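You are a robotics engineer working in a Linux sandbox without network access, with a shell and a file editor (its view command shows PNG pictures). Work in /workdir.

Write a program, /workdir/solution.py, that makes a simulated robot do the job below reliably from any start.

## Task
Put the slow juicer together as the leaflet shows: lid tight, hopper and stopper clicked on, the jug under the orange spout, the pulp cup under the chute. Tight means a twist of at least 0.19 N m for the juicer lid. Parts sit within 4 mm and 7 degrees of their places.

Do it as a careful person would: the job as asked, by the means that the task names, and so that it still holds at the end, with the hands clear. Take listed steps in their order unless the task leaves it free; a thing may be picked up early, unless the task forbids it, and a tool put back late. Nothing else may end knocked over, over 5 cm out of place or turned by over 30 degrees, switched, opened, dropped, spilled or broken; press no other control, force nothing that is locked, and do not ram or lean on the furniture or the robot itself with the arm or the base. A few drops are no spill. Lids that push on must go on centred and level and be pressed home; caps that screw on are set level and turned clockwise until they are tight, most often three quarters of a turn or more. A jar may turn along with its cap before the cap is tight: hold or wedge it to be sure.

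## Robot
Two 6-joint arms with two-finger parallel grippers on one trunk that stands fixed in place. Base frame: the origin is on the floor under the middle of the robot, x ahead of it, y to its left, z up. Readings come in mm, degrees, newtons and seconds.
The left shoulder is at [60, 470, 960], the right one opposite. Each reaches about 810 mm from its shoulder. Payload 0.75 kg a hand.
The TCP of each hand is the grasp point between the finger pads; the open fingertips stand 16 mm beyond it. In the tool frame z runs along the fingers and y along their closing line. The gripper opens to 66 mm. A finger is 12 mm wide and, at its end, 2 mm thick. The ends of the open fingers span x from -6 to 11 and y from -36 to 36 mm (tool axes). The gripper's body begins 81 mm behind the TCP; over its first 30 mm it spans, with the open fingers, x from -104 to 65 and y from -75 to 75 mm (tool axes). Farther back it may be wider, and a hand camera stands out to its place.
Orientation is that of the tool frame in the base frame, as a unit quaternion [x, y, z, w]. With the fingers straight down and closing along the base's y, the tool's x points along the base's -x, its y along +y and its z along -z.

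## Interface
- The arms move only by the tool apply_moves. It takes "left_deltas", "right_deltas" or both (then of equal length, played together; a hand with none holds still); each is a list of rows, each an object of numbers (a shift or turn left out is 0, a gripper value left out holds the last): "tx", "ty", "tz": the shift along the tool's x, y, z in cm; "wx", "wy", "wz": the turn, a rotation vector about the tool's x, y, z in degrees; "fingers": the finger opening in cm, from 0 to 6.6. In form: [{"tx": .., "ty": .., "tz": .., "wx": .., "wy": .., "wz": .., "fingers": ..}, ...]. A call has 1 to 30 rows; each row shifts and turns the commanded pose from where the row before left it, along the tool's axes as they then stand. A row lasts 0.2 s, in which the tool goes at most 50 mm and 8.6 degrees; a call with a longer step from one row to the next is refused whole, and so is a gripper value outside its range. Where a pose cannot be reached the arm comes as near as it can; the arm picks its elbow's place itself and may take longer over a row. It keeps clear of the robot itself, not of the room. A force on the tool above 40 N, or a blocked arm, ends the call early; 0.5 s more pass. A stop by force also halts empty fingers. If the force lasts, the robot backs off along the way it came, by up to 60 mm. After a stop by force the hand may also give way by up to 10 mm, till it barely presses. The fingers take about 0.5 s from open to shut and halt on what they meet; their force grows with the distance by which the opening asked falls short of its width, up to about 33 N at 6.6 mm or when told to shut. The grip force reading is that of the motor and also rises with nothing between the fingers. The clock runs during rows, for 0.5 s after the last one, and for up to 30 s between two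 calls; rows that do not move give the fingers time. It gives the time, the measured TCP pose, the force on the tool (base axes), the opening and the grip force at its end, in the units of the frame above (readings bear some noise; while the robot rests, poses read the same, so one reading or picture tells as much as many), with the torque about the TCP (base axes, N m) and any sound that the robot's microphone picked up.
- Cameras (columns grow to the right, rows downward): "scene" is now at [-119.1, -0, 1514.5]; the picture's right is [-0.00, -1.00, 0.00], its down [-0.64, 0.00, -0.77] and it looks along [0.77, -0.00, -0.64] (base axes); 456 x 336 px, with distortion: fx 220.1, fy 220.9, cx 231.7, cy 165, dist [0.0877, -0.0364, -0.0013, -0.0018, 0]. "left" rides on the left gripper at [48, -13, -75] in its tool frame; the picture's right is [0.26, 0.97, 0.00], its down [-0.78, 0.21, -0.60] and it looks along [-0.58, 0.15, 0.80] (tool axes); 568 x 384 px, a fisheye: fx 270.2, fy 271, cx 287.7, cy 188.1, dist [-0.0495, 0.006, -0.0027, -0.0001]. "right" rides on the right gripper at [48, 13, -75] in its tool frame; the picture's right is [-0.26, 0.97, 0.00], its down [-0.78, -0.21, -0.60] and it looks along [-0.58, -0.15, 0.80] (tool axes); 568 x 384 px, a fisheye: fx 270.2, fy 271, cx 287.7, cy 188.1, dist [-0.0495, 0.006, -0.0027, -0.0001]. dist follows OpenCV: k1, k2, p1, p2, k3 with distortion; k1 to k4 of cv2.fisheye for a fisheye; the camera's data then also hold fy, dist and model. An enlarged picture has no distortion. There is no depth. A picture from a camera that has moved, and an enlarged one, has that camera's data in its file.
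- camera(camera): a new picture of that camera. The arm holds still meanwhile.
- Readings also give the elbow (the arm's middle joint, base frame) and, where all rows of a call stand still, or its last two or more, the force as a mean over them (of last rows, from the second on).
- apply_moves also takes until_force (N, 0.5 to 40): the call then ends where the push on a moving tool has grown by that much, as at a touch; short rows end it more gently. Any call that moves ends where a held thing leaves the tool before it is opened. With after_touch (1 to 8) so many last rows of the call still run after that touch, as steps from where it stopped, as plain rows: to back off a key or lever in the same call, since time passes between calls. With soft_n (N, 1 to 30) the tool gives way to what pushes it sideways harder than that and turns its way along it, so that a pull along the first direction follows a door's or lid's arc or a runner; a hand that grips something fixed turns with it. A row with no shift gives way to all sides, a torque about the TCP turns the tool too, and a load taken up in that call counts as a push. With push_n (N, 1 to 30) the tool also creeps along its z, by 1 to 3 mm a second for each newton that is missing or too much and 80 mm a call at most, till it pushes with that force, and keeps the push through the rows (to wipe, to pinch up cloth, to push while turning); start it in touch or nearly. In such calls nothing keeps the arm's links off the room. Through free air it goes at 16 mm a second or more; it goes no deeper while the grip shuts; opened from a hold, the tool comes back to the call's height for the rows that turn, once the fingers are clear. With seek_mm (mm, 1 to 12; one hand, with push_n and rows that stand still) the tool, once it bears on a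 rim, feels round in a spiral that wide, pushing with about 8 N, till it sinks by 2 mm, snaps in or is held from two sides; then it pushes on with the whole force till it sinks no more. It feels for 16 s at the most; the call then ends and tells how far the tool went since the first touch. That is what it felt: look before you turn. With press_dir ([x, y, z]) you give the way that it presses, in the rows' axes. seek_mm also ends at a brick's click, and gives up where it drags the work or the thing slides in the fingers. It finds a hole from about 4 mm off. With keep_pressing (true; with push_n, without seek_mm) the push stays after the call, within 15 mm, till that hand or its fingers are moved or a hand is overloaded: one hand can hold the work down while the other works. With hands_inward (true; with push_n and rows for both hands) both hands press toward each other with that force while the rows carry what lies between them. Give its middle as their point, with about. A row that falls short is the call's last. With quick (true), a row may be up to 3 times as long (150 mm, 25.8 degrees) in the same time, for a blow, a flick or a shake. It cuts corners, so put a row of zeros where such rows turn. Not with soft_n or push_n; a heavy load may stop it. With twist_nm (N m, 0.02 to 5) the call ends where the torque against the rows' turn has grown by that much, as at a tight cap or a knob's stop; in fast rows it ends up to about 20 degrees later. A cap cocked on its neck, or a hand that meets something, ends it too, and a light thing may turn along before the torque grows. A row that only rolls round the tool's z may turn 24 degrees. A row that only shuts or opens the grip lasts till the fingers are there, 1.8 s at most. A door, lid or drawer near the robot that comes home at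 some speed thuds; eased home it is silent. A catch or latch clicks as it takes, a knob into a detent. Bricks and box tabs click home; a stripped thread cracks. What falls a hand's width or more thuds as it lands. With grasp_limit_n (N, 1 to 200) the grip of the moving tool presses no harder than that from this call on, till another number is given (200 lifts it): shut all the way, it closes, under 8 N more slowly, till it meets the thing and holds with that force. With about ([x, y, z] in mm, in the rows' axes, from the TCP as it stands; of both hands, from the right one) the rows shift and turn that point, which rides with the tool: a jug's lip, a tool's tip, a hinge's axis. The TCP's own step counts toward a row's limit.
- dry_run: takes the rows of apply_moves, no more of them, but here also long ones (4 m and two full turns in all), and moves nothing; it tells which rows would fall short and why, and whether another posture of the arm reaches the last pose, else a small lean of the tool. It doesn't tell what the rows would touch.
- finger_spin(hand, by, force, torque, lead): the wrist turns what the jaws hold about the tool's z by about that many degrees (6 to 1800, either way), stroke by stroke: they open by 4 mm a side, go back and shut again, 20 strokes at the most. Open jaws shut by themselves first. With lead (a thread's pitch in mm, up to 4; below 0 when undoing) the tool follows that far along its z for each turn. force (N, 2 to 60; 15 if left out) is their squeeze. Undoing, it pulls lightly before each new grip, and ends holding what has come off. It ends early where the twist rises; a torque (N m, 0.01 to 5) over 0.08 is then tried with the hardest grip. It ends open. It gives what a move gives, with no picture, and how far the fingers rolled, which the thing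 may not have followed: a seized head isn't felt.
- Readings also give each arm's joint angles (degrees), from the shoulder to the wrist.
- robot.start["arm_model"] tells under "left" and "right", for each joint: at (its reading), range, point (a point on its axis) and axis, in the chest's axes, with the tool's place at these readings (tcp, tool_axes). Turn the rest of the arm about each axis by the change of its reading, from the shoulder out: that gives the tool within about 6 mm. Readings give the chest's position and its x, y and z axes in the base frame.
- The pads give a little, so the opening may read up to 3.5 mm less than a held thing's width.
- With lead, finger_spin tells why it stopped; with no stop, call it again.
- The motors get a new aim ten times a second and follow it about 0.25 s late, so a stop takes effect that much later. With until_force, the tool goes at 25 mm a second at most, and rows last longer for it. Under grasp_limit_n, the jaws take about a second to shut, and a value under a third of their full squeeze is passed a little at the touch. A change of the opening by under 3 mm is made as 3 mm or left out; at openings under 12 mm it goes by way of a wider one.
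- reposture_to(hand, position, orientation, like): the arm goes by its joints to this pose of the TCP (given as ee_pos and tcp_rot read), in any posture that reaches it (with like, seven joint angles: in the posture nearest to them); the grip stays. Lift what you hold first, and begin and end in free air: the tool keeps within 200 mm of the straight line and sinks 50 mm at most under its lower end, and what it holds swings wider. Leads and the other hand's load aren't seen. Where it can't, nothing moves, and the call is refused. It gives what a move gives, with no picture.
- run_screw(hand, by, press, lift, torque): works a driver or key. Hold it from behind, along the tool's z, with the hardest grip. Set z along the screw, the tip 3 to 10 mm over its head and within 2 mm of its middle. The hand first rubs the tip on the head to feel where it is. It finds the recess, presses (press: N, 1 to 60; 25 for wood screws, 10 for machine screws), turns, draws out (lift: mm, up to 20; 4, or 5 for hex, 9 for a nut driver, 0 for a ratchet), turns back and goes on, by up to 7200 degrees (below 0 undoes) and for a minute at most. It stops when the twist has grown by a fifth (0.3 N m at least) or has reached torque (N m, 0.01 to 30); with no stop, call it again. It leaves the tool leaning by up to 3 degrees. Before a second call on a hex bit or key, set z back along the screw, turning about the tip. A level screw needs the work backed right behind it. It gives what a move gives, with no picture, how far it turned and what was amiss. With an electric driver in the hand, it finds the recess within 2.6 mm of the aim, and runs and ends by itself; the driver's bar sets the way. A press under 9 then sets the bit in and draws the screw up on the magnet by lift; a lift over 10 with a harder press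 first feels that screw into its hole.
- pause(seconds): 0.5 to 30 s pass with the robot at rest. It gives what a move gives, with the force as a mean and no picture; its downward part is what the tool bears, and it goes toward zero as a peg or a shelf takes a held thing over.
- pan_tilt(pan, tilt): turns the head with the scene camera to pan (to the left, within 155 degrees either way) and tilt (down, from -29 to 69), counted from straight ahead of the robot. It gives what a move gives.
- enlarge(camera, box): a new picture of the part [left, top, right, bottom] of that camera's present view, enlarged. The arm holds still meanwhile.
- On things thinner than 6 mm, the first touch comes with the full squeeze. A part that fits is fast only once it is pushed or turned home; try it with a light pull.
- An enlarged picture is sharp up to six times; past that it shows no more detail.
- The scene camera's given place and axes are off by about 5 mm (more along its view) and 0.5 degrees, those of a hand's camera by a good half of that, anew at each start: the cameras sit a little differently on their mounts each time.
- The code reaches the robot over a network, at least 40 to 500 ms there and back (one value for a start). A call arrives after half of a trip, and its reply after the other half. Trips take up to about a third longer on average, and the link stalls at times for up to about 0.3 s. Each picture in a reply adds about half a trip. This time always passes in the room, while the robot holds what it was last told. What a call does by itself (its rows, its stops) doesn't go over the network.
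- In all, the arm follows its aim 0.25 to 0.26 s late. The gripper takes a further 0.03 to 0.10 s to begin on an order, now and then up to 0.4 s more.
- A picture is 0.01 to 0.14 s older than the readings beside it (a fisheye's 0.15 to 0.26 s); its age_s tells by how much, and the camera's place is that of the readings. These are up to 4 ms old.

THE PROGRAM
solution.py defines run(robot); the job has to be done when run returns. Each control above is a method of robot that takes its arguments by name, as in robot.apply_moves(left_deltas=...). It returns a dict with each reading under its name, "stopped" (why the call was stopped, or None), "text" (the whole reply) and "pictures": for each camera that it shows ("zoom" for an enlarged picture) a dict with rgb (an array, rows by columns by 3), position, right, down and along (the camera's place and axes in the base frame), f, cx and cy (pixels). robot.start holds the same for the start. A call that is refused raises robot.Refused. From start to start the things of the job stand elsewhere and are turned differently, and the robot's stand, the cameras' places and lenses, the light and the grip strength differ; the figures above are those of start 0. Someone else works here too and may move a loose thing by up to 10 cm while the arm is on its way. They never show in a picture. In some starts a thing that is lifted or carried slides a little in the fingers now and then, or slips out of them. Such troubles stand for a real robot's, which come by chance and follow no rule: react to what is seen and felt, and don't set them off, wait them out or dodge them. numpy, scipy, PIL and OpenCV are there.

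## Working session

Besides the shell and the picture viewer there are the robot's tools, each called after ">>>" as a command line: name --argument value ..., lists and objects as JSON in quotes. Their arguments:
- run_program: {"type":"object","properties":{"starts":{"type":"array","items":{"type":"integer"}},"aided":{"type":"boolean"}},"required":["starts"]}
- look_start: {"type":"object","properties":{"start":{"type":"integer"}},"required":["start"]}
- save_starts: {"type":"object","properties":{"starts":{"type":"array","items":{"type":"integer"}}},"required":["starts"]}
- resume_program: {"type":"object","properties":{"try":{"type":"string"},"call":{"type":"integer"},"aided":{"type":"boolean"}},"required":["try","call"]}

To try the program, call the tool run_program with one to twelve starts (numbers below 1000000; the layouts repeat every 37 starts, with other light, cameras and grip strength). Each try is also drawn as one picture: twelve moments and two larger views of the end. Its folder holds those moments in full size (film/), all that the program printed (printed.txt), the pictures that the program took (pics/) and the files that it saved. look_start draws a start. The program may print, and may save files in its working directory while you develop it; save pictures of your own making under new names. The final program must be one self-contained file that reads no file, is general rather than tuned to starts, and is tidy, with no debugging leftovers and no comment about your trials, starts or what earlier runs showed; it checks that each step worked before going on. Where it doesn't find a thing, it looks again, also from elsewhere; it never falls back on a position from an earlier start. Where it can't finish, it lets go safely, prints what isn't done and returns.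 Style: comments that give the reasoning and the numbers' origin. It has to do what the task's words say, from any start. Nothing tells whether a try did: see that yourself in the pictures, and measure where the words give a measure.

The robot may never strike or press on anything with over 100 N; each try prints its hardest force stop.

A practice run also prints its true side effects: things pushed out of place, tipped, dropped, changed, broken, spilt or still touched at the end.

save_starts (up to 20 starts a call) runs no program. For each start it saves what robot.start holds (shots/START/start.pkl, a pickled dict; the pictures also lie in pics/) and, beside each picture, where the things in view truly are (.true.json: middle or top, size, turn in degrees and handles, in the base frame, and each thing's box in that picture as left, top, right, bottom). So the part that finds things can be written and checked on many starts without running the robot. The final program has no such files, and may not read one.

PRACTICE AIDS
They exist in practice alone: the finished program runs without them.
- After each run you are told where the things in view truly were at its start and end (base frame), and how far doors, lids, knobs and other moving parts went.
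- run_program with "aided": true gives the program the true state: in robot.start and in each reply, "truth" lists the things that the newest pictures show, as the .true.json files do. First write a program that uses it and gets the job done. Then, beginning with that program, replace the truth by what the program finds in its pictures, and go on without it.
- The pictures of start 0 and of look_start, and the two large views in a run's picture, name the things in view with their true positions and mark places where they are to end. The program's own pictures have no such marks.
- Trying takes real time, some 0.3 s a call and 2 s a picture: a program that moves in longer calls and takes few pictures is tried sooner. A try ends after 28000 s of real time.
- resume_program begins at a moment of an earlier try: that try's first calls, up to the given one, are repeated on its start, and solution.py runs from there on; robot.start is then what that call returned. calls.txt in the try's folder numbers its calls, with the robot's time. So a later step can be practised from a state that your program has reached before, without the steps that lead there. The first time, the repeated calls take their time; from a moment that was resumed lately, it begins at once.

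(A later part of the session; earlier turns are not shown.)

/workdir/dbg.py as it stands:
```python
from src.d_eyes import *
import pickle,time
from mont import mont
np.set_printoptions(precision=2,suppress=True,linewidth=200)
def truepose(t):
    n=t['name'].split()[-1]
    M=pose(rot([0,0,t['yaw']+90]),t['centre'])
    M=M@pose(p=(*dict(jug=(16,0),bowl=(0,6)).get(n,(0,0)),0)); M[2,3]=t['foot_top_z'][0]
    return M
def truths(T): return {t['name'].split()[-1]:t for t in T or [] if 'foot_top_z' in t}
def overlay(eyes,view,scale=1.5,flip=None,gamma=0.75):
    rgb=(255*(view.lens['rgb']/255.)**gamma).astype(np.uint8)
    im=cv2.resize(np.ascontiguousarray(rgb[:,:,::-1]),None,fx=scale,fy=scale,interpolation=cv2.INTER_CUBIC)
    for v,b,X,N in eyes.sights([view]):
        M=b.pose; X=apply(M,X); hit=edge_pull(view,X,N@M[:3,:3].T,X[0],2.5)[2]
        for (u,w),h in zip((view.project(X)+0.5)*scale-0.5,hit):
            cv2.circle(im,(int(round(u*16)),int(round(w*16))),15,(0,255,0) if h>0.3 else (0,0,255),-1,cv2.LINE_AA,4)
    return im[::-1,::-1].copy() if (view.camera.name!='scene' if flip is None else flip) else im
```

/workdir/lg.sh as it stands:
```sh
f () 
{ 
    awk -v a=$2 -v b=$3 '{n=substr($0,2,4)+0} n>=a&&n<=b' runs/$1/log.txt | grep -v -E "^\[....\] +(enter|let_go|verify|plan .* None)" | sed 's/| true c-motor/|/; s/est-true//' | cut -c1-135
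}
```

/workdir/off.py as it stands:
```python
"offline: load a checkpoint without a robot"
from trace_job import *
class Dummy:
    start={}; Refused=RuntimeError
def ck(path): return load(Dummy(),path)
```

```bash
cd /workdir; . ./lg.sh; f 039_start12 300 390; echo; f 039_start13 285 439
```

```text
[ 301]     look stopper off [-3.3  1.9 42.3] lean 0.4 yaw -104 sup 0.78/0.83 | [  -4. -103.] foot 934.0 tilt 2
[ 304]     look stopper off [-3.3  2.  42.3] lean 0.5 yaw -104 sup 0.71/0.83 | [  -4. -103.] foot 934.0 tilt 2
[ 306]    held gap 3.2 grip 30.8 F [ 2.8 -2.7  0.2] q [-44.2  14.9  98.7  10.   37.4 -21.1]
[ 306] insert right stopper -105 
[ 309]    look stopper off [ 0.3  1.4 42.7] lean 0.5 yaw -103 sup 0.71/0.78 | [  -3. -103.] foot 935.0 tilt 2
[ 313]     look stopper off [-1.2 -0.3 19.9] lean 0.2 yaw -105 sup 0.75/0.76 | [  -5. -104.] foot 912.0 tilt 1
[ 320]     look stopper off [ 0.7  0.5 22.4] lean 0.5 yaw -104 sup 0.77/0.77 | [  -3. -104.] foot 915.0 tilt 2
[ 325]     look stopper off [ 0.9  0.9 23.3] lean 0.5 yaw -104 sup 0.78/0.77 | [  -3. -103.] foot 915.0 tilt 2
[ 333]    lowered to 0.3 of 1.0 F [-0.1 -0.2  6. ]
[ 337]    look stopper off [ 0.1 -0.3  1. ] lean 0.6 yaw -106 sup 0.81/0.74 | [  -3. -104.] foot 893.0 tilt 1
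[ 342]     look stopper off [ 0.4 -0.2  0.6] lean 1.4 yaw -106 sup 0.91/0.77 | [  -4. -105.] foot 893.0 tilt 0
[ 342] click right stopper 
[ 347]    look stopper off [-0.  -0.3  0.6] lean 0.3 yaw -106 sup 0.89/0.78 | [  -4. -105.] foot 893.0 tilt 0
[ 351]     look stopper off [ 0.  -0.3  0.5] lean 0.3 yaw -106 sup 0.85/0.78 | [  -4. -105.] foot 893.0 tilt 0
[ 359]     look stopper off [ 0.1 -0.3  0.5] lean 0.3 yaw -106 sup 0.86/0.80 | [  -4. -105.] foot 893.0 tilt 0
[ 367]     look stopper off [ 0.1 -0.3  0.5] lean 0.4 yaw -106 sup 0.87/0.79 | [  -4. -105.] foot 893.0 tilt 0
[ 377]     MOVED stopper [ 1.  1. -1.] tilt 9 3
[ 377]     >> apply_moves stopped in row 15 (right hand): the force on the tool passed its limit at 4 ['heard: snap']
[ 381]     look stopper off [ 0.4 -0.4 -1.5] lean 0.6 yaw -106 sup 0.87/0.72 | [  -5. -105.] foot 890.0 tilt 2
[ 386]   look stopper off [ 0.1 -0.5 -1.1] lean 0.1 yaw -106 sup 0.93/0.86 | [  -5. -105.] foot 892.0 tilt 0
[ 390] == FIT cage t 782.9 cpu 173 02:48:34
[ 390]   plan cage left cost 0.1 turn 0 pad [-14. -51.  58.] lean 20
[ 390] pick left cage [-15. -50.  68.] 

[ 286]    held gap 3.1 grip 33.2 F [ 1.4 -2.   0.6] q [-49.7  38.5  68.4   5.9  33.9  -7.1]
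[ 286] insert right stopper -30 
[ 289]     GONE [('pusher', 0.17)]
[ 290]     refind pusher False
[ 290]    look stopper off [ 2.5 -1.4 30.4] lean 2.5 yaw -28 sup 0.77/0.70 | [  -1. -105.] foot 929.0 tilt 1
[ 294]     look stopper off [ 0.2 -1.1 17.6] lean 0.5 yaw -30 sup 0.74/0.65 | [  -3. -104.] foot 917.0 tilt 2
[ 302]     look stopper off [ 0.4  0.1 18.8] lean 0.7 yaw -29 sup 0.81/0.64 | [  -3. -102.] foot 918.0 tilt 2
[ 308]     look stopper off [ 0.3  0.2 19.1] lean 0.6 yaw -29 sup 0.79/0.65 | [  -3. -102.] foot 918.0 tilt 3
[ 317]    lowered to 1.1 of 1.0 F [0.7 0.2 4.9]
[ 321]    look stopper off [ 0.4 -0.1  1.3] lean 0.3 yaw -30 sup 0.89/0.61 | [  -3. -103.] foot 900.0 tilt 3
[ 326]     look stopper off [ 0.3 -0.3  0.3] lean 0.4 yaw -30 sup 0.85/0.70 | [  -4. -103.] foot 900.0 tilt 2
[ 326] click right stopper 
[ 331]    look stopper off [ 0.2 -0.2  0.6] lean 0.1 yaw -30 sup 0.86/0.72 | [  -4. -103.] foot 900.0 tilt 3
[ 335]     look stopper off [ 0.2 -0.2  0.5] lean 0.1 yaw -30 sup 0.79/0.70 | [  -4. -103.] foot 900.0 tilt 3
[ 342]     look stopper off [ 0.2 -0.2  0.5] lean 0.1 yaw -30 sup 0.78/0.71 | [  -4. -103.] foot 900.0 tilt 3
[ 350]     look stopper off [ 0.2 -0.2  0.5] lean 0.1 yaw -30 sup 0.78/0.71 | [  -4. -103.] foot 900.0 tilt 3
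[ 358]     MOVED stopper [-1. -1. -4.] tilt 2 5
[ 360]     MOVED stopper [-1.  0.  5.] tilt 6 2
[ 363]     look stopper off [ 0.4 -0.6  0.3] lean 0.7 yaw -30 sup 0.85/0.72 | [  -5. -105.] foot 898.0 tilt 2
[ 363]  !! Trouble('the stopper did not click')
[ 363] PRINT Trying again: the stopper did not click.
[ 363] recover 
[ 365]      MOVED stopper [ 0. -1. -6.] tilt 2 0
[ 368]    look stopper off [ 0.1 -0.4  0.5] lean 0.2 yaw -30 sup 0.91/0.82 | [  -4. -105.] foot 893.0 tilt 0
[ 375] survey 
[ 383]    board:  [-0.8  5.  -0.2] lean 0.1/0 yaw 0.4/0 foot 744.8/745.0 sup 0.73
[ 383]    motor:  [-0.3  4.   0.6] lean 0.1/0 yaw 0.3/0 foot 757.6/757.0 sup 0.73
[ 383]    cup:  [0.  5.1 0.4] lean 0.1/0 yaw -15.5/160 foot 757.4/757.0 sup 0.73
[ 383]    jug:  [1.6 3.8 0.1] lean 0.4/0 yaw 0.9/1 foot 757.2/757.0 sup 0.74
[ 383]    sieve:  [ 0.6  4.1 -0.2] lean 0.2/0 yaw 16.0/-78 foot 828.9/829.0 sup 0.95
[ 383]    bowl:  [0.2 4.3 0.6] lean 0.1/0 yaw -1.5/-2 foot 882.6/882.0 sup 0.87
[ 383]    stopper:  [0.6 3.9 0.5] lean 0.3/0 yaw -31.4/-73 foot 893.5/893.0 sup 0.94
[ 383]    cage:  [-0.7  6.7  0.1] lean 0.2/0 yaw 0.5/0 foot 757.1/757.0 sup 0.84
[ 383]    strainer:  [-0.7  7.5 -1.2] lean 12.5/14 yaw 0.7/-108 foot 752.6/737.0 sup 0.74
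[ 383]    auger:  [-3.7  5.6  1. ] lean 12.2/14 yaw -0.2/-18 foot 752.4/742.0 sup 0.71
[ 383]    lid:  [ 1.3  5.2 -0.2] lean 0.4/0 yaw -0.0/0 foot 756.8/757.0 sup 0.78
[ 383]    hopper:  [2.4 4.5 0.3] lean 11.8/12 yaw -0.0/123 foot 750.8/737.0 sup 0.73
[ 383]    pusher:  [-2.1  7.1  0.3] lean 0.0/0 yaw 0.0/-89 foot 756.8/757.0 sup 0.76
[ 383] == FIT stopper t 717.9 cpu 190 02:47:22
[ 383] steady_bowl 
[ 387]     look stopper off [ 0.1 -0.5  0.4] lean 0.2 yaw -30 sup 0.94/0.84 | [  -4. -105.] foot 893.0 tilt 0
[ 390]     look stopper off [ 0.1 -0.5  0.4] lean 0.2 yaw -30 sup 0.87/0.83 | [  -4. -105.] foot 893.0 tilt 0
[ 393]      MOVED stopper [-2.  1.  4.] tilt 0 1
[ 393]    held gap 3.1 grip 33.1 F [ 1.6 -3.9 -0.4] q [-49.4  38.7  68.1   4.   33.4  -3.5]
[ 393] click right stopper 
[ 398]    look stopper off [ 0.1 -0.5  0.4] lean 0.3 yaw -30 sup 0.85/0.74 | [  -6. -104.] foot 897.0 tilt 1
[ 402]     look stopper off [ 0.1 -0.4  0.4] lean 0.3 yaw -30 sup 0.81/0.72 | [  -6. -104.] foot 897.0 tilt 1
[ 410]     look stopper off [ 0.  -0.4  0.4] lean 0.3 yaw -30 sup 0.80/0.73 | [  -5. -104.] foot 897.0 tilt 2
[ 418]     look stopper off [ 0.  -0.4  0.4] lean 0.3 yaw -30 sup 0.82/0.73 | [  -5. -104.] foot 897.0 tilt 2
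[ 426]     >> apply_moves  ['heard: snap']
[ 430]     look stopper off [ 0.5 -0.6 -1. ] lean 0.9 yaw -30 sup 0.86/0.75 | [  -5. -105.] foot 894.0 tilt 1
[ 435]   look stopper off [ 0.1 -0.4 -0.7] lean 0.2 yaw -30 sup 0.90/0.82 | [  -4. -105.] foot 892.0 tilt 0
[ 439] == FIT cage t 828.7 cpu 208 02:49:34
[ 439]   plan cage left cost 0.4 turn 0 pad [26. 46. 58.] lean 30
[ 439] pick left cage [23. 47. 68.] 
```

```bash
cd /workdir; cat sends.py; cat see.py; cat harness.py
```

```text
"python3 sends.py RUN first last [name]: joints, lag and believed place after each send"
import sys,glob
from off import *
run,a,b=sys.argv[1],int(sys.argv[2]),int(sys.argv[3])
d=np.loadtxt(f'runs/{run}/sends.txt'); d=d[(d[:,0]>=a)&(d[:,0]<=b)]
f=max(f for f in glob.glob(f'runs/{run}/look*.pkl') if int(f[-8:-4])<=max(a,int(sys.argv[5]) if len(sys.argv)>5 else 0))
J,views=fetch(f); J.eyes.register(views); print(f)
for r in d:
    arm=J.arms[0 if r[1] else 1]; arm.q=r[10:16]
    p=(inv(J.seat(sys.argv[4]))@J.things[sys.argv[4]].pose)[:3,3] if len(sys.argv)>4 and sys.argv[4]!='-' else arm.pose[:3,3]
    print(int(r[0]),arm.side[0],int(r[3]),r[10:16].round(1),(r[10:16]-r[4:10]).round(1),p.round(1),r[16:19].round())
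"python3 see.py RUN call [pre]: overlay of a kept look -> tmp/m.jpg"
import sys,glob
from off import *
run=sys.argv[1]; ims=[]
for n in sys.argv[2].split(','):
    f=min(glob.glob(f'runs/{run}/look*.pkl'),key=lambda f:abs(int(f[-8:-4])-int(n)))
    J,views=fetch(f)
    if len(sys.argv)<4: seen=J.eyes.register(views); print(f,{b.name:(k,round(float(b.support),2)) for b,k in seen.items()})
    ims+=[overlay(J.eyes,v,min(1.0,900/v.size[0])) for v in views]
mont(ims,'tmp/m.jpg',min(len(ims),3))
"""Practice only: call counting, checkpoints, overlays, truth."""
import sys, io, os
sys.path.insert(0,'/workdir')
from dbg import *
import src.b_parts as BP
KEYS={**{id(s):('S',n) for n,s in BP.SHAPES.items()},**{id(s):('F',n) for n,s in BP.FINGERS.items()}}
STD=('t:','chest','head','left joints','right joints')+tuple(h+'_'+k for h in('left','right') for k in('ee_pos','tcp_rot','wrist_force','mean force','torque','finger_gap','finger_force','joint angles','elbow'))
class Tap:
    def __init__(s,robot,n=0):
        s.robot,s.n,s.start,s.Refused=robot,n,robot.start,robot.Refused
        s.truth=truths(robot.start.get('truth')); s.last=robot.start; s.verbose=False; s.log=[]; s.was=set()
    def __getattr__(s,name):
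        def call(**kw):
            s.n+=1; r=getattr(s.robot,name)(**kw)
            new=truths(r.get('truth')); held=[a.held.name for a in s.__dict__.get('arms',[]) if a.held]
            for k,t in new.items():
                if k in s.truth and k not in held and k not in s.was:
                    d=np.array(t['centre'])-s.truth[k]['centre']
                    if norm(d)>4 or abs(t['tilt']-s.truth[k]['tilt'])>5: LOG('   MOVED',k,d,'tilt',s.truth[k]['tilt'],t['tilt'])
            s.was=(s.was-set(new))|set(held)
            s.truth.update(new)
            if 't' in r and 'left_ee_pos' in r: s.last=r
            extra=[l for l in r['text'].split('\n') if l and not l.startswith(STD+('stop',))]
            if name not in('camera','enlarge') and (extra or r['stopped']): LOG(f'   >> {name}',(r['stopped'] or '')[:75],extra)
            return r
        return call
def save(job,tag):
    class P(pickle.Pickler):
        def persistent_id(s,o):
            if o is job.robot: return ('R',0)
            return KEYS.get(id(o))
    with open(f'ck_{tag}.pkl','wb') as f: pickle.dump(job.robot.n,f); P(f).dump(job)
def keep(job,views):
    class P(pickle.Pickler):
        def persistent_id(s,o):
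            if o is job.robot: return ('R',0)
            if isinstance(o,View): 
                return ('V',{**o.lens,'rgb':np.uint8(np.round(o.lens['rgb']))},o.pose,o.on_camera,o.camera.name if o.camera else None) if o in views else ('V',{**o.lens,'rgb':np.zeros_like(o.lens['rgb'][...,:1],shape=(1,1,3)),'size':o.size},o.pose,o.on_camera,o.camera.name if o.camera else None)
            return KEYS.get(id(o))
    with open(f'look{job.robot.n:04d}.pkl','wb') as f: P(f).dump((job,views,job.robot.truth))
def fetch(path):
    made=[]
    class U(pickle.Unpickler):
        def persistent_load(s,k):
            if k[0]=='V':
                v=View(k[1]); v.pose,v.on_camera=k[2],k[3]; v.size=k[1].get('size',v.size); made.append((v,k[4])); return v
            return None if k[0]=='R' else (BP.SHAPES if k[0]=='S' else BP.FINGERS)[k[1]]
    job,views,truth=U(open(path,'rb')).load()
    cams={'scene':job.eyes.head,**{a.side:a.camera for a in job.arms}}
    for v,c in made: v.camera=cams.get(c)
    class R: pass
    job.robot=R(); job.robot.truth=truth
    return job,views
def load(robot,path):
    with open(path,'rb') as f:
        tap=Tap(robot,pickle.load(f))
        class U(pickle.Unpickler):
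            def persistent_load(s,k): return tap if k[0]=='R' else (BP.SHAPES if k[0]=='S' else BP.FINGERS)[k[1]]
        return U(f).load()
def spy(job):
    "save an overlay of every registration"
    import src.d_eyes as DE
    if hasattr(DE.Eyes,'plain'): return
    DE.Eyes.plain=DE.Eyes.register
    def register(self,views,only=None):
        if only: return self.plain(views,only)
        if os.environ.get('KEEP','1')=='1': keep(job,views)
        out=self.plain(views)
        return out
    DE.Eyes.register=register
def from_truth(job):
    T=job.robot.truth
    for n,b in job.things.items():
        if n in T: b.put(truepose(T[n]),[.7,.7,.2,.1,.1,.5] if n in('motor','board') else [2,2,.3,.3,.3,2])
def err(job,n):
    b=job.things[n]; t=job.robot.truth.get(n)
    if t is None: return ''
    M=b.pose; c=apply(M,b.shape.middle*[0,0,1]+{'jug':(-16,0,0),'bowl':(0,-6,0)}.get(n,(0,0,0)))
    return f'{n}: est-true {(c-t["centre"]).round(1)} lean {lean(M):.1f}/{t["tilt"]} yaw {yaw(M):.1f}/{wrap(t["yaw"]+90):.0f} foot {M[2,3]:.1f}/{t["foot_top_z"][0]} sup {b.support:.2f}'
def state(a): return f'gap {a.opening} grip {a.reply[a.side+"_finger_force"]} F {a.force} q {a.q.round(1)}'

def watch_runs():
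    "log every arm.run for the friction statistics"
    import src.c_arm as CA
    if hasattr(CA.Arm,'plain'): return
    CA.Arm.plain=CA.Arm.run
    def run(self,path,*a,**k):
        q0,w0=self.q.copy(),self.aim.copy(); out=self.plain(path,*a,**k)
        with open('runs.txt','a') as f: print(self.robot.n,self.side,int(k.get('touching',False)),*np.r_[q0,w0,path[-1],self.q,self.bias,self.drag].round(3),file=f)
        return out
    CA.Arm.run=run
watch_runs()
def watch_sends():
    import src.c_arm as CA
    if hasattr(CA.Arm,'plainsend'): return
    CA.Arm.plainsend=CA.Arm.send
    def send(self,rows,**k):
        out=self.plainsend(rows,**k)
        with open('sends.txt','a') as f: print(self.robot.n,int(self.side=='left'),int(self.held is not None),len(rows),*np.r_[self.aim,self.q,self.force,self.reply[self.side+'_torque'],self.reply[self.side+'_joint angles']].round(3),file=f)
        return out
    CA.Arm.send=send
watch_sends()
```

```bash
cd /workdir; ./py sends.py 039_start13 340 363 stopper; echo;  ./py sends.py 039_start13 410 430 stopper; echo; ./py sends.py 039_start12 360 381 stopper
```

```text
runs/039_start13/look0335.pkl
343 r 5 [44.  27.  80.5 -1.8 53.7 -3.6] [-0.2  0.3 -0.2  0.5  0.3 -0.6] [ 0.2 -0.2  0.5] [-1. -0. -3.]
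344 r 5 [44.  27.  80.6 -1.9 53.6 -3.9] [-0.2  0.3 -0.1  0.4  0.2 -0.4] [ 0.2 -0.2  0.5] [ 2.  2. -1.]
345 r 5 [44.  27.  80.5 -2.1 53.7 -3.3] [-0.2  0.3 -0.2  0.2  0.3 -0.2] [ 0.2 -0.2  0.5] [ 0. -1. -1.]
346 r 5 [44.1 27.  80.5 -2.3 53.7 -2.7] [-0.2  0.3 -0.2  0.   0.3 -0. ] [ 0.2 -0.2  0.5] [-0. -1. -1.]
347 r 5 [44.1 27.  80.5 -2.2 53.7 -2.3] [-0.1  0.3 -0.2  0.1  0.3 -0.1] [ 0.2 -0.2  0.5] [ 0. -2. -1.]
351 r 5 [44.1 27.  80.5 -2.2 53.7 -2.7] [-0.1  0.3 -0.2  0.1  0.3 -0.2] [ 0.2 -0.2  0.5] [1. 2. 0.]
352 r 5 [44.1 27.  80.5 -2.  53.7 -3.4] [-0.1  0.3 -0.2  0.3  0.3 -0.4] [ 0.2 -0.2  0.5] [ 0.  1. -0.]
353 r 5 [44.1 27.  80.5 -1.8 53.7 -4. ] [-0.1  0.3 -0.2  0.5  0.3 -0.6] [ 0.2 -0.2  0.5] [ 1.  1. -1.]
354 r 5 [44.1 27.  80.5 -1.6 53.7 -4.7] [-0.1  0.3 -0.2  0.7  0.3 -0.7] [ 0.2 -0.2  0.5] [3. 3. 1.]
355 r 5 [44.1 26.9 80.5 -1.9 53.7 -3.7] [-0.1  0.2 -0.2  0.5  0.3 -0.7] [ 0.2 -0.2  0.5] [-1. -1. -2.]
356 r 5 [44.  28.  80.6 -2.  53.5 -3.5] [-0.2 -1.  -0.2  0.5  0.1 -0.5] [ 0.2 -0.2  0.5] [-3. -2.  6.]
357 r 2 [44.1 27.5 81.8 -2.4 51.9 -3.2] [-0.3  1.1 -0.7  0.5  0.3 -0.9] [ 0.2 -0.2  0.5] [9. 9. 3.]
358 r 4 [44.2 27.6 82.3 -2.4 51.8 -2.7] [-0.3 -1.5 -0.7  0.1 -0.2 -0.4] [ 0.2 -0.2  0.5] [ 2.  2. 10.]
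359 r 5 [44.  27.7 82.6 -2.3 51.2 -2.8] [-0.2 -2.1 -1.   0.2 -0.1 -0.1] [ 0.2 -0.2  0.5] [-1. -0. 14.]
360 r 12 [44.  25.7 77.8 -2.1 57.9 -3.3] [-0.2  0.5 -0.1  0.4  0.  -0.6] [ 0.2 -0.2  0.5] [ 0.  1. -1.]

runs/039_start13/look0410.pkl
411 r 5 [44.1 26.4 81.4 -2.1 52.7 -3. ] [-0.3  0.2 -0.3  0.6  0.3 -1. ] [ 0.  -0.4  0.4] [-2. -0. -1.]
412 r 5 [44.1 26.4 81.4 -2.  52.7 -3.3] [-0.3  0.2 -0.3  0.3  0.3 -0.6] [ 0.  -0.4  0.4] [1. 2. 1.]
413 r 5 [44.1 26.5 81.4 -1.5 52.8 -2.9] [-0.3  0.2 -0.2  0.8  0.3 -0.8] [ 0.  -0.4  0.4] [2. 1. 1.]
414 r 5 [44.1 26.4 81.5 -2.  52.7 -3.3] [-0.3  0.1 -0.2  0.3  0.3 -0.6] [ 0.  -0.4  0.4] [1. 2. 1.]
415 r 5 [44.1 26.4 81.5 -1.9 52.5 -3. ] [-0.3  0.1 -0.2  0.4  0.  -0.6] [ 0.  -0.4  0.4] [5. 5. 2.]
419 r 5 [44.1 26.4 81.6 -1.9 52.4 -3. ] [-0.3  0.1 -0.1  0.4  0.  -0.5] [ 0.  -0.4  0.4] [1. 0. 0.]
420 r 5 [44.1 26.4 81.6 -1.8 52.4 -3.4] [-0.2  0.1 -0.1  0.5  0.  -0.6] [ 0.  -0.4  0.4] [1. 1. 0.]
421 r 5 [44.1 26.4 81.6 -1.9 52.7 -3.7] [-0.3  0.1 -0.1  0.4  0.3 -0.4] [ 0.  -0.4  0.4] [-2. -2. -2.]
422 r 6 [44.1 27.7 81.5 -1.9 52.6 -3.7] [-0.2 -1.  -0.1  0.4  0.1 -0.4] [ 0.  -0.4  0.4] [-2. -4.  6.]
423 r 2 [44.1 27.4 82.2 -2.  51.6 -3.2] [-0.4  1.2 -0.7  0.8  0.5 -0.8] [ 0.  -0.4  0.4] [9. 8. 3.]
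424 r 4 [44.2 27.6 82.5 -2.5 51.2 -2.8] [-0.3 -1.3 -0.9  0.4  0.2 -0.4] [ 0.  -0.4  0.4] [-1. -1. 10.]
425 r 6 [44.2 27.7 82.8 -2.3 51.  -3.3] [-0.4 -2.1 -1.2  0.2 -0.1 -0.5] [ 0.  -0.4  0.4] [ 7.  5. 21.]
426 r 7 [44.2 27.6 83.1 -2.4 50.6 -2.9] [-0.4 -2.7 -1.5  0.1 -0.7 -0.5] [ 0.  -0.4  0.4] [ 3.  0. 20.]
427 r 13 [44.2 25.4 78.3 -2.  57.4 -3.2] [-0.3  0.3 -0.   0.5  0.2 -0.8] [ 0.  -0.4  0.4] [ 1. -0. -1.]

runs/039_start12/look0359.pkl
360 r 5 [59.2 42.7 57.5 -2.6 58.   3. ] [ 0.1  1.5 -0.3 -1.1  0.5  0.4] [ 0.1 -0.3  0.5] [-1. -2. -3.]
361 r 5 [59.1 42.6 57.5 -2.6 57.7  3.4] [ 0.1  1.5 -0.3 -1.1  0.3  0.1] [ 0.1 -0.3  0.5] [6. 8. 2.]
362 r 5 [59.1 42.6 57.5 -2.6 58.   3.8] [ 0.1  1.5 -0.3 -1.1  0.6  0.1] [ 0.1 -0.3  0.5] [-2. -4. -3.]
363 r 5 [59.2 42.6 57.5 -2.6 57.7  3.8] [ 0.1  1.5 -0.3 -1.1  0.3  0.1] [ 0.1 -0.3  0.5] [3. 5. 2.]
364 r 5 [59.2 42.6 57.5 -2.4 58.   3.5] [ 0.1  1.5 -0.3 -0.9  0.5  0.1] [ 0.1 -0.3  0.5] [-1. -5. -3.]
368 r 5 [59.2 42.6 57.4 -2.4 58.   3.1] [ 0.1  1.4 -0.4 -0.9  0.6  0.2] [ 0.1 -0.3  0.5] [ 0.  0. -1.]
369 r 5 [59.2 42.6 57.4 -2.4 58.   2.4] [ 0.1  1.4 -0.4 -0.9  0.6  0.1] [ 0.1 -0.3  0.5] [ 2.  2. -0.]
370 r 6 [59.1 43.4 57.5 -2.4 57.7  2.4] [ 0.1 -0.  -0.3 -0.9  0.3  0.1] [ 0.1 -0.3  0.5] [-4. -6.  5.]
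371 r 3 [59.2 43.  58.3 -2.7 56.8  2.9] [ 0.2  2.6 -1.1 -0.9  0.6 -0.2] [ 0.1 -0.3  0.5] [ 9. 16.  3.]
372 r 5 [59.  43.  58.6 -2.4 56.7  3.2] [ 0.1 -0.6 -1.1 -1.  -0.2  0.1] [ 0.1 -0.3  0.5] [ 3.  5. 14.]
373 r 7 [59.2 42.9 59.  -2.8 56.2  3. ] [-0.1 -1.5 -1.5 -1.  -0.5  0.3] [ 0.1 -0.3  0.5] [ 8. 13. 24.]
374 r 8 [58.9 42.8 59.2 -2.1 56.   2.7] [ 0.1 -2.3 -1.7 -0.7 -0.8 -0. ] [ 0.1 -0.3  0.5] [ 5.  7. 25.]
375 r 10 [59.1 42.8 59.3 -2.7 56.2  3.2] [-0.1 -3.  -2.  -0.8 -0.7  0.1] [ 0.1 -0.3  0.5] [-2. -2. 24.]
376 r 12 [59.1 42.8 59.6 -2.6 55.9  3.2] [-0.1 -3.8 -2.2 -1.2 -1.   0.5] [ 0.1 -0.3  0.5] [ 8. 11. 36.]
377 r 15 [59.1 42.6 59.8 -2.6 55.6  3.2] [ 0.1  1.6 -0.3 -0.9  0.3  0.1] [ 0.1 -0.3  0.5] [4. 6. 4.]
378 r 12 [59.1 41.9 54.1 -2.4 62.7  3. ] [ 0.1  2.3 -0.6 -0.7  0.7 -0. ] [ 0.1 -0.3  0.5] [1. 3. 0.]
```

```bash
cd /workdir; . ./lg.sh; f 039_start13 648 770; echo; f 039_start19 225 330
```

```text
[ 648] == FIT lid t 1200.9 cpu 278 02:56:06
[ 648]   plan lid right cost 0.2 turn 30 pad [ 0.  0. 50.] lean 30
[ 648] pick right lid [-3. -2. 60.] 
[ 652]     look lid lid:  [ 1.7  4.9 -0.2] lean 0.2/0 yaw 0.4/0 foot 756.8/757.0 sup 0.79
[ 655]     look lid lid:  [ 1.7  4.9 -0.2] lean 0.2/0 yaw 0.4/0 foot 756.8/757.0 sup 0.78
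[ 658]    held gap 48.8 grip 32.6 F [-1.4 -1.3 -0.5] q [ 21.9  51.   71.6   5.4  29.6 -17.5]
[ 661]    look lid lid:  [ 1.4  5.9 -0.3] lean 0.1/0 yaw 0.2/-1 foot 795.7/795.0 sup 0.76
[ 662] insert right lid 30 
[ 665]    look lid off [ 4.1 -3.4 44. ] lean 0.8 yaw 29 sup 0.83/0.85 | [ 4. -4.] foot 989.0 tilt 1
[ 669]     look lid off [ 1.9 -0.6 22.9] lean 0.3 yaw 30 sup 0.83/0.82 | [ 2. -1.] foot 968.0 tilt 0
[ 677]     look lid off [-0.  -0.9 22.8] lean 0.3 yaw 29 sup 0.83/0.83 | [ 1. -1.] foot 968.0 tilt 1
[ 683]     look lid off [-0.4 -0.7 23. ] lean 0.2 yaw 30 sup 0.83/0.82 | [ 0. -1.] foot 968.0 tilt 0
[ 686]    lowered to 7.8 of 7.0 F [13.3 14.   2.5]
[ 690]    look lid off [-0.3 -0.2  7.3] lean 0.2 yaw 30 sup 0.82/0.78 | [0. 0.] foot 953.0 tilt 0
[ 695]     look lid off [-0.1 -0.2  7.3] lean 0.3 yaw 30 sup 0.81/0.86 | [0. 0.] foot 953.0 tilt 0
[ 695] tighten 
[ 700]    look lid off [-0.1 -0.2  7.3] lean 0.3 yaw 30 sup 0.83/0.87 | [0. 0.] foot 953.0 tilt 0
[ 704]    look lid off [-0.1 -0.1  7.3] lean 0.3 yaw 30 sup 0.82/0.86 | [0. 0.] foot 953.0 tilt 0
[ 707]     turn 105 None [ 0.91 -0.16  2.82 -0.29  0.09  0.  ] [0.52, -0.08, 0.28]
[ 713]    look lid off [ 0.1 -0.   4.3] lean 0.3 yaw 30 sup 0.82/0.86 | [0. 0.] foot 950.0 tilt 0
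[ 716]     turn 210 None [-0.76 -0.05 -0.06 -0.19  0.33  0.  ] [0.18, -0.11, 0.27]
[ 717]     MOVED hopper [ 0.  2. -5.] tilt 12 0
[ 722]     GONE [('hopper', 0.2)]
[ 723]     refind hopper True
[ 723]    look lid off [ 0.1 -0.1  1.3] lean 0.2 yaw 30 sup 0.83/0.87 | [0. 0.] foot 947.0 tilt 0
[ 726]     turn 314 None [ 0.46 -0.13  0.04  0.39  0.65 -0.  ] [0.24, -0.18, 0.69]
[ 732]    look lid off [ 0.1 -0.1 -0.1] lean 0.3 yaw 30 sup 0.83/0.87 | [0. 0.] foot 946.0 tilt 0
[ 735]     >> apply_moves stopped in row 4 (right hand): the torque grew by the amount asked; the com []
[ 735]     turn 324 stopped in row 4 (right hand): the torque grew by the amount [-0.2   3.38 -2.64  0.3   1.01 -0.  ] [0.23, -0.26, -0
[ 741]    look lid off [ 0.2 -0.1 -0.2] lean 0.3 yaw 30 sup 0.84/0.87 | [0. 0.] foot 946.0 tilt 0
[ 744]     >> apply_moves stopped in row 5 (right hand): the torque grew by the amount asked; the com []
[ 744]     turn 335 stopped in row 5 (right hand): the torque grew by the amount [ 0.29  3.63 -2.21  0.37  0.97  0.  ] [0.14, -0.33, -0
[ 751]     look lid off [ 0.3 -0.4 -0.1] lean 0.3 yaw 30 sup 0.82/0.83 | [0. 0.] foot 946.0 tilt 0
[ 752] == FIT hopper t 1424.3 cpu 321 03:00:20
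[ 752]   plan hopper right cost 0.6 turn 15 pad [-32.  32.  44.] lean 30
[ 752] pick right hopper [-35.  30.  54.] 
[ 756]     look hopper hopper:  [ 2.3  4.4 -0.2] lean 0.1/0 yaw -0.0/124 foot 744.8/745.0 sup 0.79
[ 759]     look hopper hopper:  [ 2.4  4.5 -0.2] lean 0.1/0 yaw 0.0/124 foot 744.8/745.0 sup 0.79
[ 763]    held gap 2.3 grip 33.0 F [ 0.1  0.  -0.7] q [ -3.5  42.5  92.9  43.4  32.9 -89.2]
[ 766]    look hopper hopper:  [ 2.7  4.8 -0.4] lean 2.7/3 yaw -2.0/120 foot 784.6/783.0 sup 0.76
[ 768] insert right hopper 15 

[ 237]    lowered to -0.2 of 0.0 F [-0.5 -4.3  1.5]
[ 241]    look bowl off [-0.5 -0.1  1.1] lean 1.0 yaw -0 sup 0.75/0.70 | [ 0. -6.] foot 882.0 tilt 1
[ 246]     look bowl off [ 0.1  0.5 -0.1] lean 0.2 yaw 0 sup 0.79/0.72 | [ 0. -6.] foot 882.0 tilt 0
[ 248] == FIT stopper t 468.0 cpu 126 02:41:49
[ 248] shift stopper 
[ 248]  pick left stopper [ 0.  0. 31.] 
[ 252]      look stopper stopper:  [1.3 1.2 2.8] lean 0.0/63 yaw -0.0/-63 foot 744.8/738.0 sup 0.45
[ 252]      refind stopper True
[ 252]    !! Trouble('the stopper is not where it was')
[ 252] PRINT Trying again: the stopper is not where it was.
[ 252] recover 
[ 257] == FIT stopper t 514.9 cpu 152 02:42:52
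[ 257] shift stopper 
[ 257]  pick left stopper [-10.   0.  21.] 
[ 261]      look stopper stopper:  [ 4.6  3.6 -0.5] lean 63.5/63 yaw 0.5/-63 foot 749.3/738.0 sup 0.88
[ 264]      look stopper stopper:  [ 4.5  3.5 -0.3] lean 63.2/63 yaw 0.6/-63 foot 749.4/738.0 sup 0.83
[ 266]     held gap 21.5 grip 33.3 F [-3.9  1.2  0.1] q [-19.5  65.9  48.6   2.6  46.4 155. ]
[ 269]     look stopper stopper:  [ 4.  4. -1.] lean 63.5/63 yaw 1.2/-83 foot 790.7/781.0 sup 0.84
[ 269]  set_down left [312. 321. 761.] 
[ 272]     look stopper stopper:  [ 3.7  3.2 -1. ] lean 60.0/59 yaw 44.3/-39 foot 791.0/780.0 sup 0.87
[ 275]     lowered to -0.0 of 0 F [-5.9  3.8  6.8]
[ 280]     look stopper stopper:  [ 1.3  2.5 -1. ] lean 59.3/90 yaw 43.8/44 foot 760.9/755.0 sup 0.40
[ 282] shift stopper 
[ 282]  pick left stopper [-3.  0. 31.] 
[ 286]      look stopper stopper:  [ 3.1  4.2 -0.1] lean 61.5/90 yaw 43.6/44 foot 762.2/755.0 sup 0.54
[ 286]      refind stopper True
[ 286]    !! Trouble('the stopper is not where it was')
[ 286] PRINT Trying again: the stopper is not where it was.
[ 286] recover 
[ 291] == FIT stopper t 642.4 cpu 246 02:46:23
[ 291] shift stopper 
[ 291]  pick left stopper [-6.  0. 29.] 
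[ 295]      look stopper stopper:  [ 4.2  5.2 -0.9] lean 94.1/90 yaw 43.8/44 foot 769.1/755.0 sup 0.96
[ 298]      look stopper stopper:  [ 4.3  5.2 -1. ] lean 93.3/90 yaw 43.8/44 foot 768.8/755.0 sup 0.91
[ 301]     held gap 21.5 grip 33.3 F [-4.1  1.7 -0.9] q [ -4.4  44.9 104.7 -38.1  64.  -23. ]
[ 304]     look stopper stopper:  [ 3.5  5.1 -0.2] lean 91.3/90 yaw 43.3/43 foot 807.2/793.0 sup 0.79
[ 304]  set_down left [533. -32. 757.] 
[ 308]     look stopper stopper:  [1.9 3.5 0.2] lean 1.4/2 yaw -76.3/-155 foot 796.2/796.0 sup 0.76
[ 312]     lowered to 0.1 of 0 F [-9.1  6.5  9.4]
[ 317]     look stopper stopper:  [ 2.5  3.8 -0.4] lean 0.1/0 yaw -76.9/-155 foot 756.6/757.0 sup 0.89
[ 320]   plan stopper right cost 2.1 turn -90 pad [ 0.  0. 21.] lean 30
[ 320] pick right stopper [ 3. -1. 31.] 
[ 324]     look stopper stopper:  [ 2.2  4.  -0.4] lean 0.0/0 yaw -76.9/-155 foot 756.6/757.0 sup 0.85
[ 327]     look stopper stopper:  [ 2.2  4.  -0.4] lean 0.0/0 yaw -76.9/-155 foot 756.6/757.0 sup 0.79
[ 329]    held gap 21.5 grip 33.2 F [-9.1 -6.1 -0.8] q [ 36.4  71.3  37.7  27.3  53.1 -65.1]
```

```bash
cd /workdir; . ./lg.sh; f 039_start1 100 200
```

```text
[ 104]     look cup off [ 4.3 -3.3  7.8] lean 0.9 yaw -28 sup 0.85/0.86 | [  3. 106.] foot 765.0 tilt 1
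[ 112]    look cup off [ 1.3 -0.4 -0.4] lean 1.0 yaw -27 sup 0.84/0.88 | [  1. 108.] foot 757.0 tilt 1
[ 117]     look cup off [ 1.3 -0.6 -0.9] lean 0.1 yaw -27 sup 0.83/0.86 | [  1. 109.] foot 757.0 tilt 0
[ 121] == FIT jug t 221.8 cpu 56 02:37:08
[ 121] shift sieve 
[ 121]  pick right sieve [ 27. -26.  39.] 
[ 123]       MOVED jug [29. 79.  0.] tilt 0 0
[ 125]      look sieve sieve:  [-10.4   1.   -0.3] lean 0.2/0 yaw 0.0/177 foot 756.8/757.0 sup 0.92
[ 128]      look sieve sieve:  [-10.5   1.   -0.1] lean 0.2/0 yaw 0.0/177 foot 756.9/757.0 sup 0.92
[ 132]     held gap 9.2 grip 33.1 F [-3.7 -3.6 -0.7] q [45.9 55.2 63.1 -0.1 49.5  1.9]
[ 135]     look sieve sieve:  [-10.5   0.7  -0.3] lean 1.3/1 yaw -0.0/176 foot 790.7/790.0 sup 0.96
[ 135]  set_down right [ 376. -103.  757.] 
[ 138]      GONE [('jug', 0.08)]
[ 139]      refind jug True
[ 139]     look sieve sieve:  [-10.9   1.3   0.3] lean 0.2/0 yaw -0.1/176 foot 783.4/783.0 sup 0.96
[ 146]     lowered to 1.2 of 0 F [2.4 4.5 9.3]
[ 151]     look sieve sieve:  [-10.5   1.4  -0.3] lean 0.1/0 yaw 0.6/176 foot 756.8/757.0 sup 0.92
[ 152]     MOVED jug [ 14. -37.   0.] tilt 0 0
[ 153] shift jug 
[ 153] shift bowl 
[ 153] shift lid 
[ 153]  pick right lid [-3. -2. 60.] 
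[ 157]       GONE [('jug', 0.23)]
[ 158]       refind jug False
[ 158]      look lid lid:  [-11.1   1.2  -0.1] lean 0.1/0 yaw 0.0/0 foot 756.9/757.0 sup 0.91
[ 161]      look lid lid:  [-11.2   1.3  -0. ] lean 0.1/0 yaw 0.0/0 foot 757.0/757.0 sup 0.88
[ 163]     held gap 48.8 grip 33.2 F [-0.3 -0.4  0.2] q [36.1 63.1 47.8 -5.1 37.6 10.3]
[ 166]     look lid lid:  [-10.9   1.4   0.2] lean 0.6/1 yaw -0.2/0 foot 789.2/788.0 sup 0.84
[ 166]  set_down right [522. -80. 757.] 
[ 169]     look lid lid:  [-11.5   1.2   0.2] lean 0.5/0 yaw -0.1/0 foot 783.2/782.0 sup 0.84
[ 172]     lowered to -0.1 of 0 F [-7.7 -6.7  1.8]
[ 177]     look lid lid:  [-11.2   1.   -0. ] lean 0.1/0 yaw 0.3/1 foot 757.0/757.0 sup 0.86
[ 178] PRINT Trying again: the jug is not where it was.
[ 178] recover 
[ 178] survey 
[ 186]    board:  [-11.7   2.   -0.3] lean 0.1/0 yaw 0.0/0 foot 744.7/745.0 sup 0.69
[ 186]    motor:  [-10.7   1.8   0.8] lean 0.3/0 yaw -0.1/0 foot 757.8/757.0 sup 0.89
[ 186]    cup:  [-10.4   2.4   0.4] lean 0.3/0 yaw -27.3/-21 foot 757.4/757.0 sup 0.93
[ 186]    jug:  [-10.2   0.1  -0.3] lean 0.1/0 yaw -1.0/-1 foot 756.7/757.0 sup 0.64
[ 186]    sieve:  [-11.    1.6  -0.3] lean 0.2/0 yaw 0.6/176 foot 756.7/757.0 sup 0.91
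[ 186]    bowl:  [-10.7   2.1   0.2] lean 0.3/0 yaw 0.0/0 foot 757.2/757.0 sup 0.72
[ 186]    stopper:  [-10.9   4.1  -0.1] lean 0.1/0 yaw -0.0/118 foot 744.9/745.0 sup 0.83
[ 186]    cage:  [-10.2   2.9  -0.1] lean 0.1/0 yaw 0.2/0 foot 756.9/757.0 sup 0.86
[ 186]    strainer:  [-10.3   3.4   0.1] lean 0.2/0 yaw -0.2/0 foot 757.1/757.0 sup 0.90
[ 186]    auger:  [-10.3   3.6   0.5] lean 0.1/0 yaw -0.0/122 foot 757.0/757.0 sup 0.63
[ 186]    lid:  [-11.2   1.1  -0. ] lean 0.0/0 yaw 0.3/1 foot 757.0/757.0 sup 0.81
[ 186]    hopper:  [-11.2   1.   -0.2] lean 0.1/0 yaw -0.0/-126 foot 756.8/757.0 sup 0.61
[ 186]    pusher:  [-10.4   3.1  -0. ] lean 0.4/0 yaw -0.0/163 foot 756.5/757.0 sup 0.80
[ 186] == FIT jug t 339.9 cpu 89 02:39:23
[ 186]   plan jug right cost 0.1 turn 0 pad [ 27. -27.  80.] lean 20
[ 186] pick right jug [ 27. -29.  90.] 
[ 190]     look jug jug:  [-10.7   0.6   0.1] lean 0.1/0 yaw -0.8/-1 foot 757.1/757.0 sup 0.71
[ 190]     refind jug True
[ 193]     look jug jug:  [-10.7   0.6   0.2] lean 0.1/0 yaw -0.7/-1 foot 757.2/757.0 sup 0.71
[ 193]     refind jug True
[ 195]    held gap 2.8 grip 32.8 F [-2.2 -0.8 -0.6] q [ 22.1  36.2  88.5  14.6  36.2 -31.1]
[ 199]    look jug jug:  [-11.    0.4   0.9] lean 0.7/1 yaw 0.1/0 foot 831.8/830.0 sup 0.68
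[ 200] insert right jug 0 
```

```bash
cd /workdir; ls runs/039_start1/look01[3-5]*; ./py see.py 039_start1 151; ./py sends.py 039_start1 139 157
```

```text
runs/039_start1/look0135.pkl
runs/039_start1/look0138.pkl
runs/039_start1/look0151.pkl
runs/039_start1/look0157.pkl
runs/039_start1/look0151.pkl {'finger': (94, 0.96), 'board': (322, 0.63), 'jug': (132, 0.43), 'sieve': (426, 0.92), 'bowl': (155, 0.57), 'lid': (67, 0.95), 'hopper': (190, 0.53), 'motor': (96, 0.86)}
runs/039_start1/look0138.pkl
140 r 8 [44.9 43.7 82.7 -0.9 40.9  1.2] [-0.   0.8 -0.2 -1.   0.2  0.5] [ 405.4 -126.8  807.2] [2. 1. 1.]
141 r 3 [44.9 43.9 83.4 -0.9 40.2  1.3] [-0.2 -0.1 -0.1 -1.   0.   0.3] [ 403.1 -128.6  802.3] [-2. -3.  2.]
142 r 3 [44.9 44.2 83.4 -0.9 39.6  1.4] [-0.1 -0.3  0.5 -1.   0.1  0.4] [ 403.9 -127.5  800.2] [-4. -6.  3.]
143 r 2 [44.9 44.3 83.3 -0.9 39.6  0.9] [-0.1 -0.5  0.4 -1.   0.1  0.4] [ 403.7 -127.2  799.8] [-8. -8.  4.]
144 r 4 [45.2 44.4 83.5 -1.1 39.6  1.5] [ 0.2 -0.8 -0.4 -0.9 -0.2  0.6] [ 401.2 -126.8  798.2] [-1.  2.  9.]
145 r 2 [45.1 44.4 83.4 -0.9 39.8  1.2] [ 0.3 -0.4  0.5 -1.2 -0.   0.7] [ 402.  -127.6  798.5] [-9. -8.  4.]
146 r 3 [45.1 44.5 83.5 -1.3 39.3  1.3] [ 0.3 -0.8 -0.4 -1.1  0.   0.8] [ 403.2 -127.4  798. ] [2. 4. 9.]
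147 r 1 [45.1 44.4 83.5 -1.3 39.4  1.1] [ 0.   0.9 -0.  -1.   0.1  0.3] [ 403.  -127.4  798.1] [-2. -0.  0.]
148 r 4 [45.  44.4 83.5 -1.5 39.5  1.4] [-0.   0.9 -0.1 -1.2  0.2  0.6] [ 403.6 -128.4  798.3] [ 2.  1. -1.]
149 r 8 [45.1 40.2 82.5 -1.3 45.2  1.3] [ 0.   1.1  0.3 -1.   0.   0.6] [ 401.7 -129.6  835.4] [-1. -0. -3.]
152 r 24 [ -32.1   -2.2  100.5   34.   100.2 -120.4] [-0.2 -0.2  0.1  0.1  0.1 -0.2] [ 300.2 -496.9 1069.3] [-1. -0. -2.]
153 r 3 [ -32.1   -2.2  100.5   34.   100.2 -120.4] [-0.2 -0.2  0.1  0.1  0.1 -0.2] [ 300.2 -496.7 1069.4] [ 1. -0.  0.]
154 r 3 [ -32.1   -2.2  100.5   34.   100.2 -120.4] [-0.2 -0.2  0.1  0.1  0.1 -0.2] [ 300.2 -496.7 1069.4] [1. 0. 1.]
155 r 29 [36.5 59.1 43.9 -4.7 45.3  9.7] [ 0.   1.2 -0.7 -0.5  1.  -0.2] [590.3 -94.1 875.8] [-12.  -8.  -1.]
```

View /workdir/tmp/m.jpg

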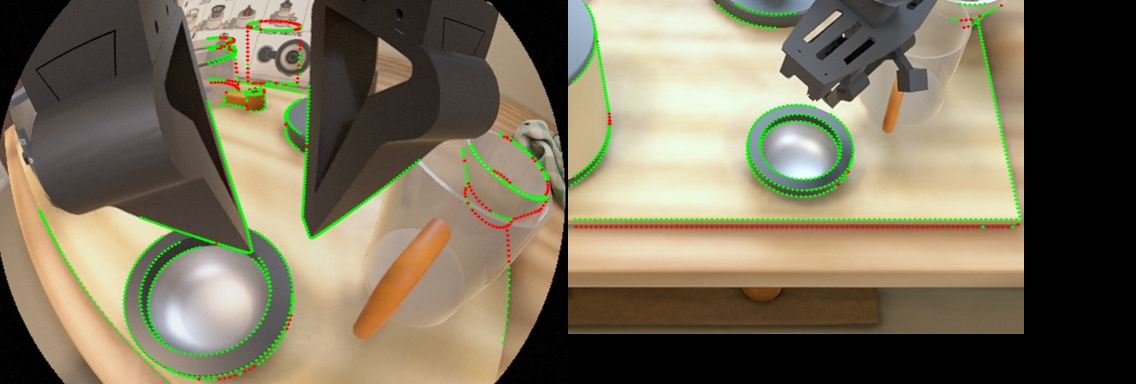

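```bash
cd /workdir; for r in runs/03[689]_*; do echo "-- $r"; grep -E "GONE|MOVED (cup|jug|sieve|bowl|cage|strainer|auger|lid|hopper|pusher)|PRINT Try" -A1 $r/log.txt | grep -E "GONE|MOVED|refind|PRINT" | cut -c1-100 | sed 's/  */ /g'; done 2>/dev/null | head -150
```

```text
-- runs/036_start0
[ 89] PRINT Trying again: there is no way to move the sieve.
[ 269] PRINT Trying again: there is no way to bring the stopper to its place.
[ 271] PRINT Trying again: the right arm was stopped: out of reach.
[ 457] GONE [('strainer', 0.23)]
[ 458] refind strainer False
[ 561] PRINT Trying again: no free way for the left hand.
-- runs/036_start19
[ 220] PRINT Trying again: the fingers did not shut on the stopper as they should.
[ 234] PRINT Trying again: the fingers did not shut on the stopper as they should.
[ 259] PRINT Trying again: the left arm was stopped: out of reach.
[ 284] PRINT Trying again: the fingers did not shut on the stopper as they should.
-- runs/036_start2
[ 93] PRINT Trying again: there is no way to move the sieve.
[ 176] GONE [('cage', 0.2)]
[ 177] refind cage True
[ 312] PRINT Trying again: there is no way to bring the stopper to its place.
[ 550] PRINT Trying again: no free way for the left hand.
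[ 576] PRINT Trying again: no free way for the left hand.
-- runs/036_start4
[ 232] GONE [('strainer', 0.1)]
[ 233] refind strainer True
[ 237] GONE [('strainer', 0.13)]
[ 238] refind strainer True
[ 246] GONE [('strainer', 0.11)]
[ 247] refind strainer True
[ 255] GONE [('strainer', 0.09)]
[ 256] refind strainer True
[ 332] PRINT Trying again: there is no way to bring the stopper to its place.
[ 496] GONE [('hopper', 0.23)]
[ 497] refind hopper True
-- runs/036_start5
[ 20] GONE [('cup', 0.15)]
[ 21] refind cup True
[ 21] PRINT Trying again: the cup is not where it was.
[ 366] PRINT Trying again: there is no way to bring the stopper to its place.
-- runs/036_start7
[ 241] PRINT Trying again: there is no way to bring the stopper to its place.
[ 308] GONE [('pusher', 0.15)]
[ 309] refind pusher False
-- runs/038_start11
[ 274] GONE [('pusher', 0.21)]
[ 275] refind pusher False
[ 708] PRINT Trying again: the lid slipped out of the fingers.
-- runs/038_start19
[ 174] MOVED bowl [-25. 17. 0.] tilt 0 0
[ 177] MOVED bowl [-10. 10. 0.] tilt 0 0
[ 183] PRINT Trying again: the bowl did not come along.
[ 260] PRINT Trying again: the stopper is not where it was.
[ 293] PRINT Trying again: there is no way to bring the stopper to its place.
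[ 293] PRINT Trying again: there is no way to bring the stopper to its place.
-- runs/038_start3
[ 253] GONE [('hopper', 0.16)]
[ 254] refind hopper True
-- runs/038_start37
[ 863] PRINT Trying again: the pusher does not sit right.
-- runs/038_start8
[ 18] MOVED cup [-76. -8. 0.] tilt 0 0
[ 20] GONE [('cup', 0.13)]
[ 21] refind cup True
[ 21] PRINT Trying again: the cup is not where it was.
[ 236] MOVED bowl [-4. 2. 0.] tilt 0 0
[ 466] MOVED cage [-1. -3. -3.] tilt 3 0
[ 466] MOVED stopper [ 0. -1. -8.] tilt 3 0
[ 482] MOVED strainer [3. 4. 1.] tilt 16 17
-- runs/038_start9
-- runs/039_start1
[ 25] MOVED cup [ 5. -2. 0.] tilt 0 0
[ 123] MOVED jug [29. 79. 0.] tilt 0 0
[ 138] GONE [('jug', 0.08)]
[ 139] refind jug True
[ 152] MOVED jug [ 14. -37. 0.] tilt 0 0
[ 157] GONE [('jug', 0.23)]
[ 158] refind jug False
[ 178] PRINT Trying again: the jug is not where it was.
[ 830] MOVED hopper [ 1. -5. 0.] tilt 0 1
-- runs/039_start10
[ 451] MOVED strainer [-4. -1. 0.] tilt 15 15
[ 452] PRINT Trying again: the strainer slipped out of the fingers.
-- runs/039_start12
-- runs/039_start13
[ 69] MOVED jug [64. 40. 0.] tilt 0 0
[ 71] GONE [('jug', 0.15)]
[ 72] refind jug True
[ 72] PRINT Trying again: the jug is not where it was.
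[ 185] MOVED bowl [-6. -3. 1.] tilt 0 1
[ 289] GONE [('pusher', 0.17)]
[ 290] refind pusher False
[ 363] PRINT Trying again: the stopper did not click.
[ 717] MOVED hopper [ 0. 2. -5.] tilt 12 0
[ 722] GONE [('hopper', 0.2)]
[ 723] refind hopper True
-- runs/039_start14
[ 71] MOVED jug [96. -8. 0.] tilt 0 0
[ 73] GONE [('jug', 0.11)]
[ 74] refind jug False
[ 95] PRINT Trying again: the jug is not where it was.
[ 219] MOVED bowl [-4. 1. 0.] tilt 0 0
[ 248] GONE [('hopper', 0.22)]
[ 249] refind hopper True
-- runs/039_start15
[ 362] MOVED cage [-4. 2. 1.] tilt 0 1
[ 489] PRINT Trying again: the auger slipped out of the fingers.
-- runs/039_start19
[ 252] PRINT Trying again: the stopper is not where it was.
[ 286] PRINT Trying again: the stopper is not where it was.
[ 430] MOVED cage [-51. -46. 0.] tilt 0 0
[ 432] GONE [('cage', 0.06)]
[ 433] refind cage True
[ 433] PRINT Trying again: the cage is not where it was.
[ 644] PRINT Trying again: the lid slipped out of the fingers.
-- runs/039_start6
[ 784] MOVED hopper [-3. 5. 0.] tilt 0 1
```

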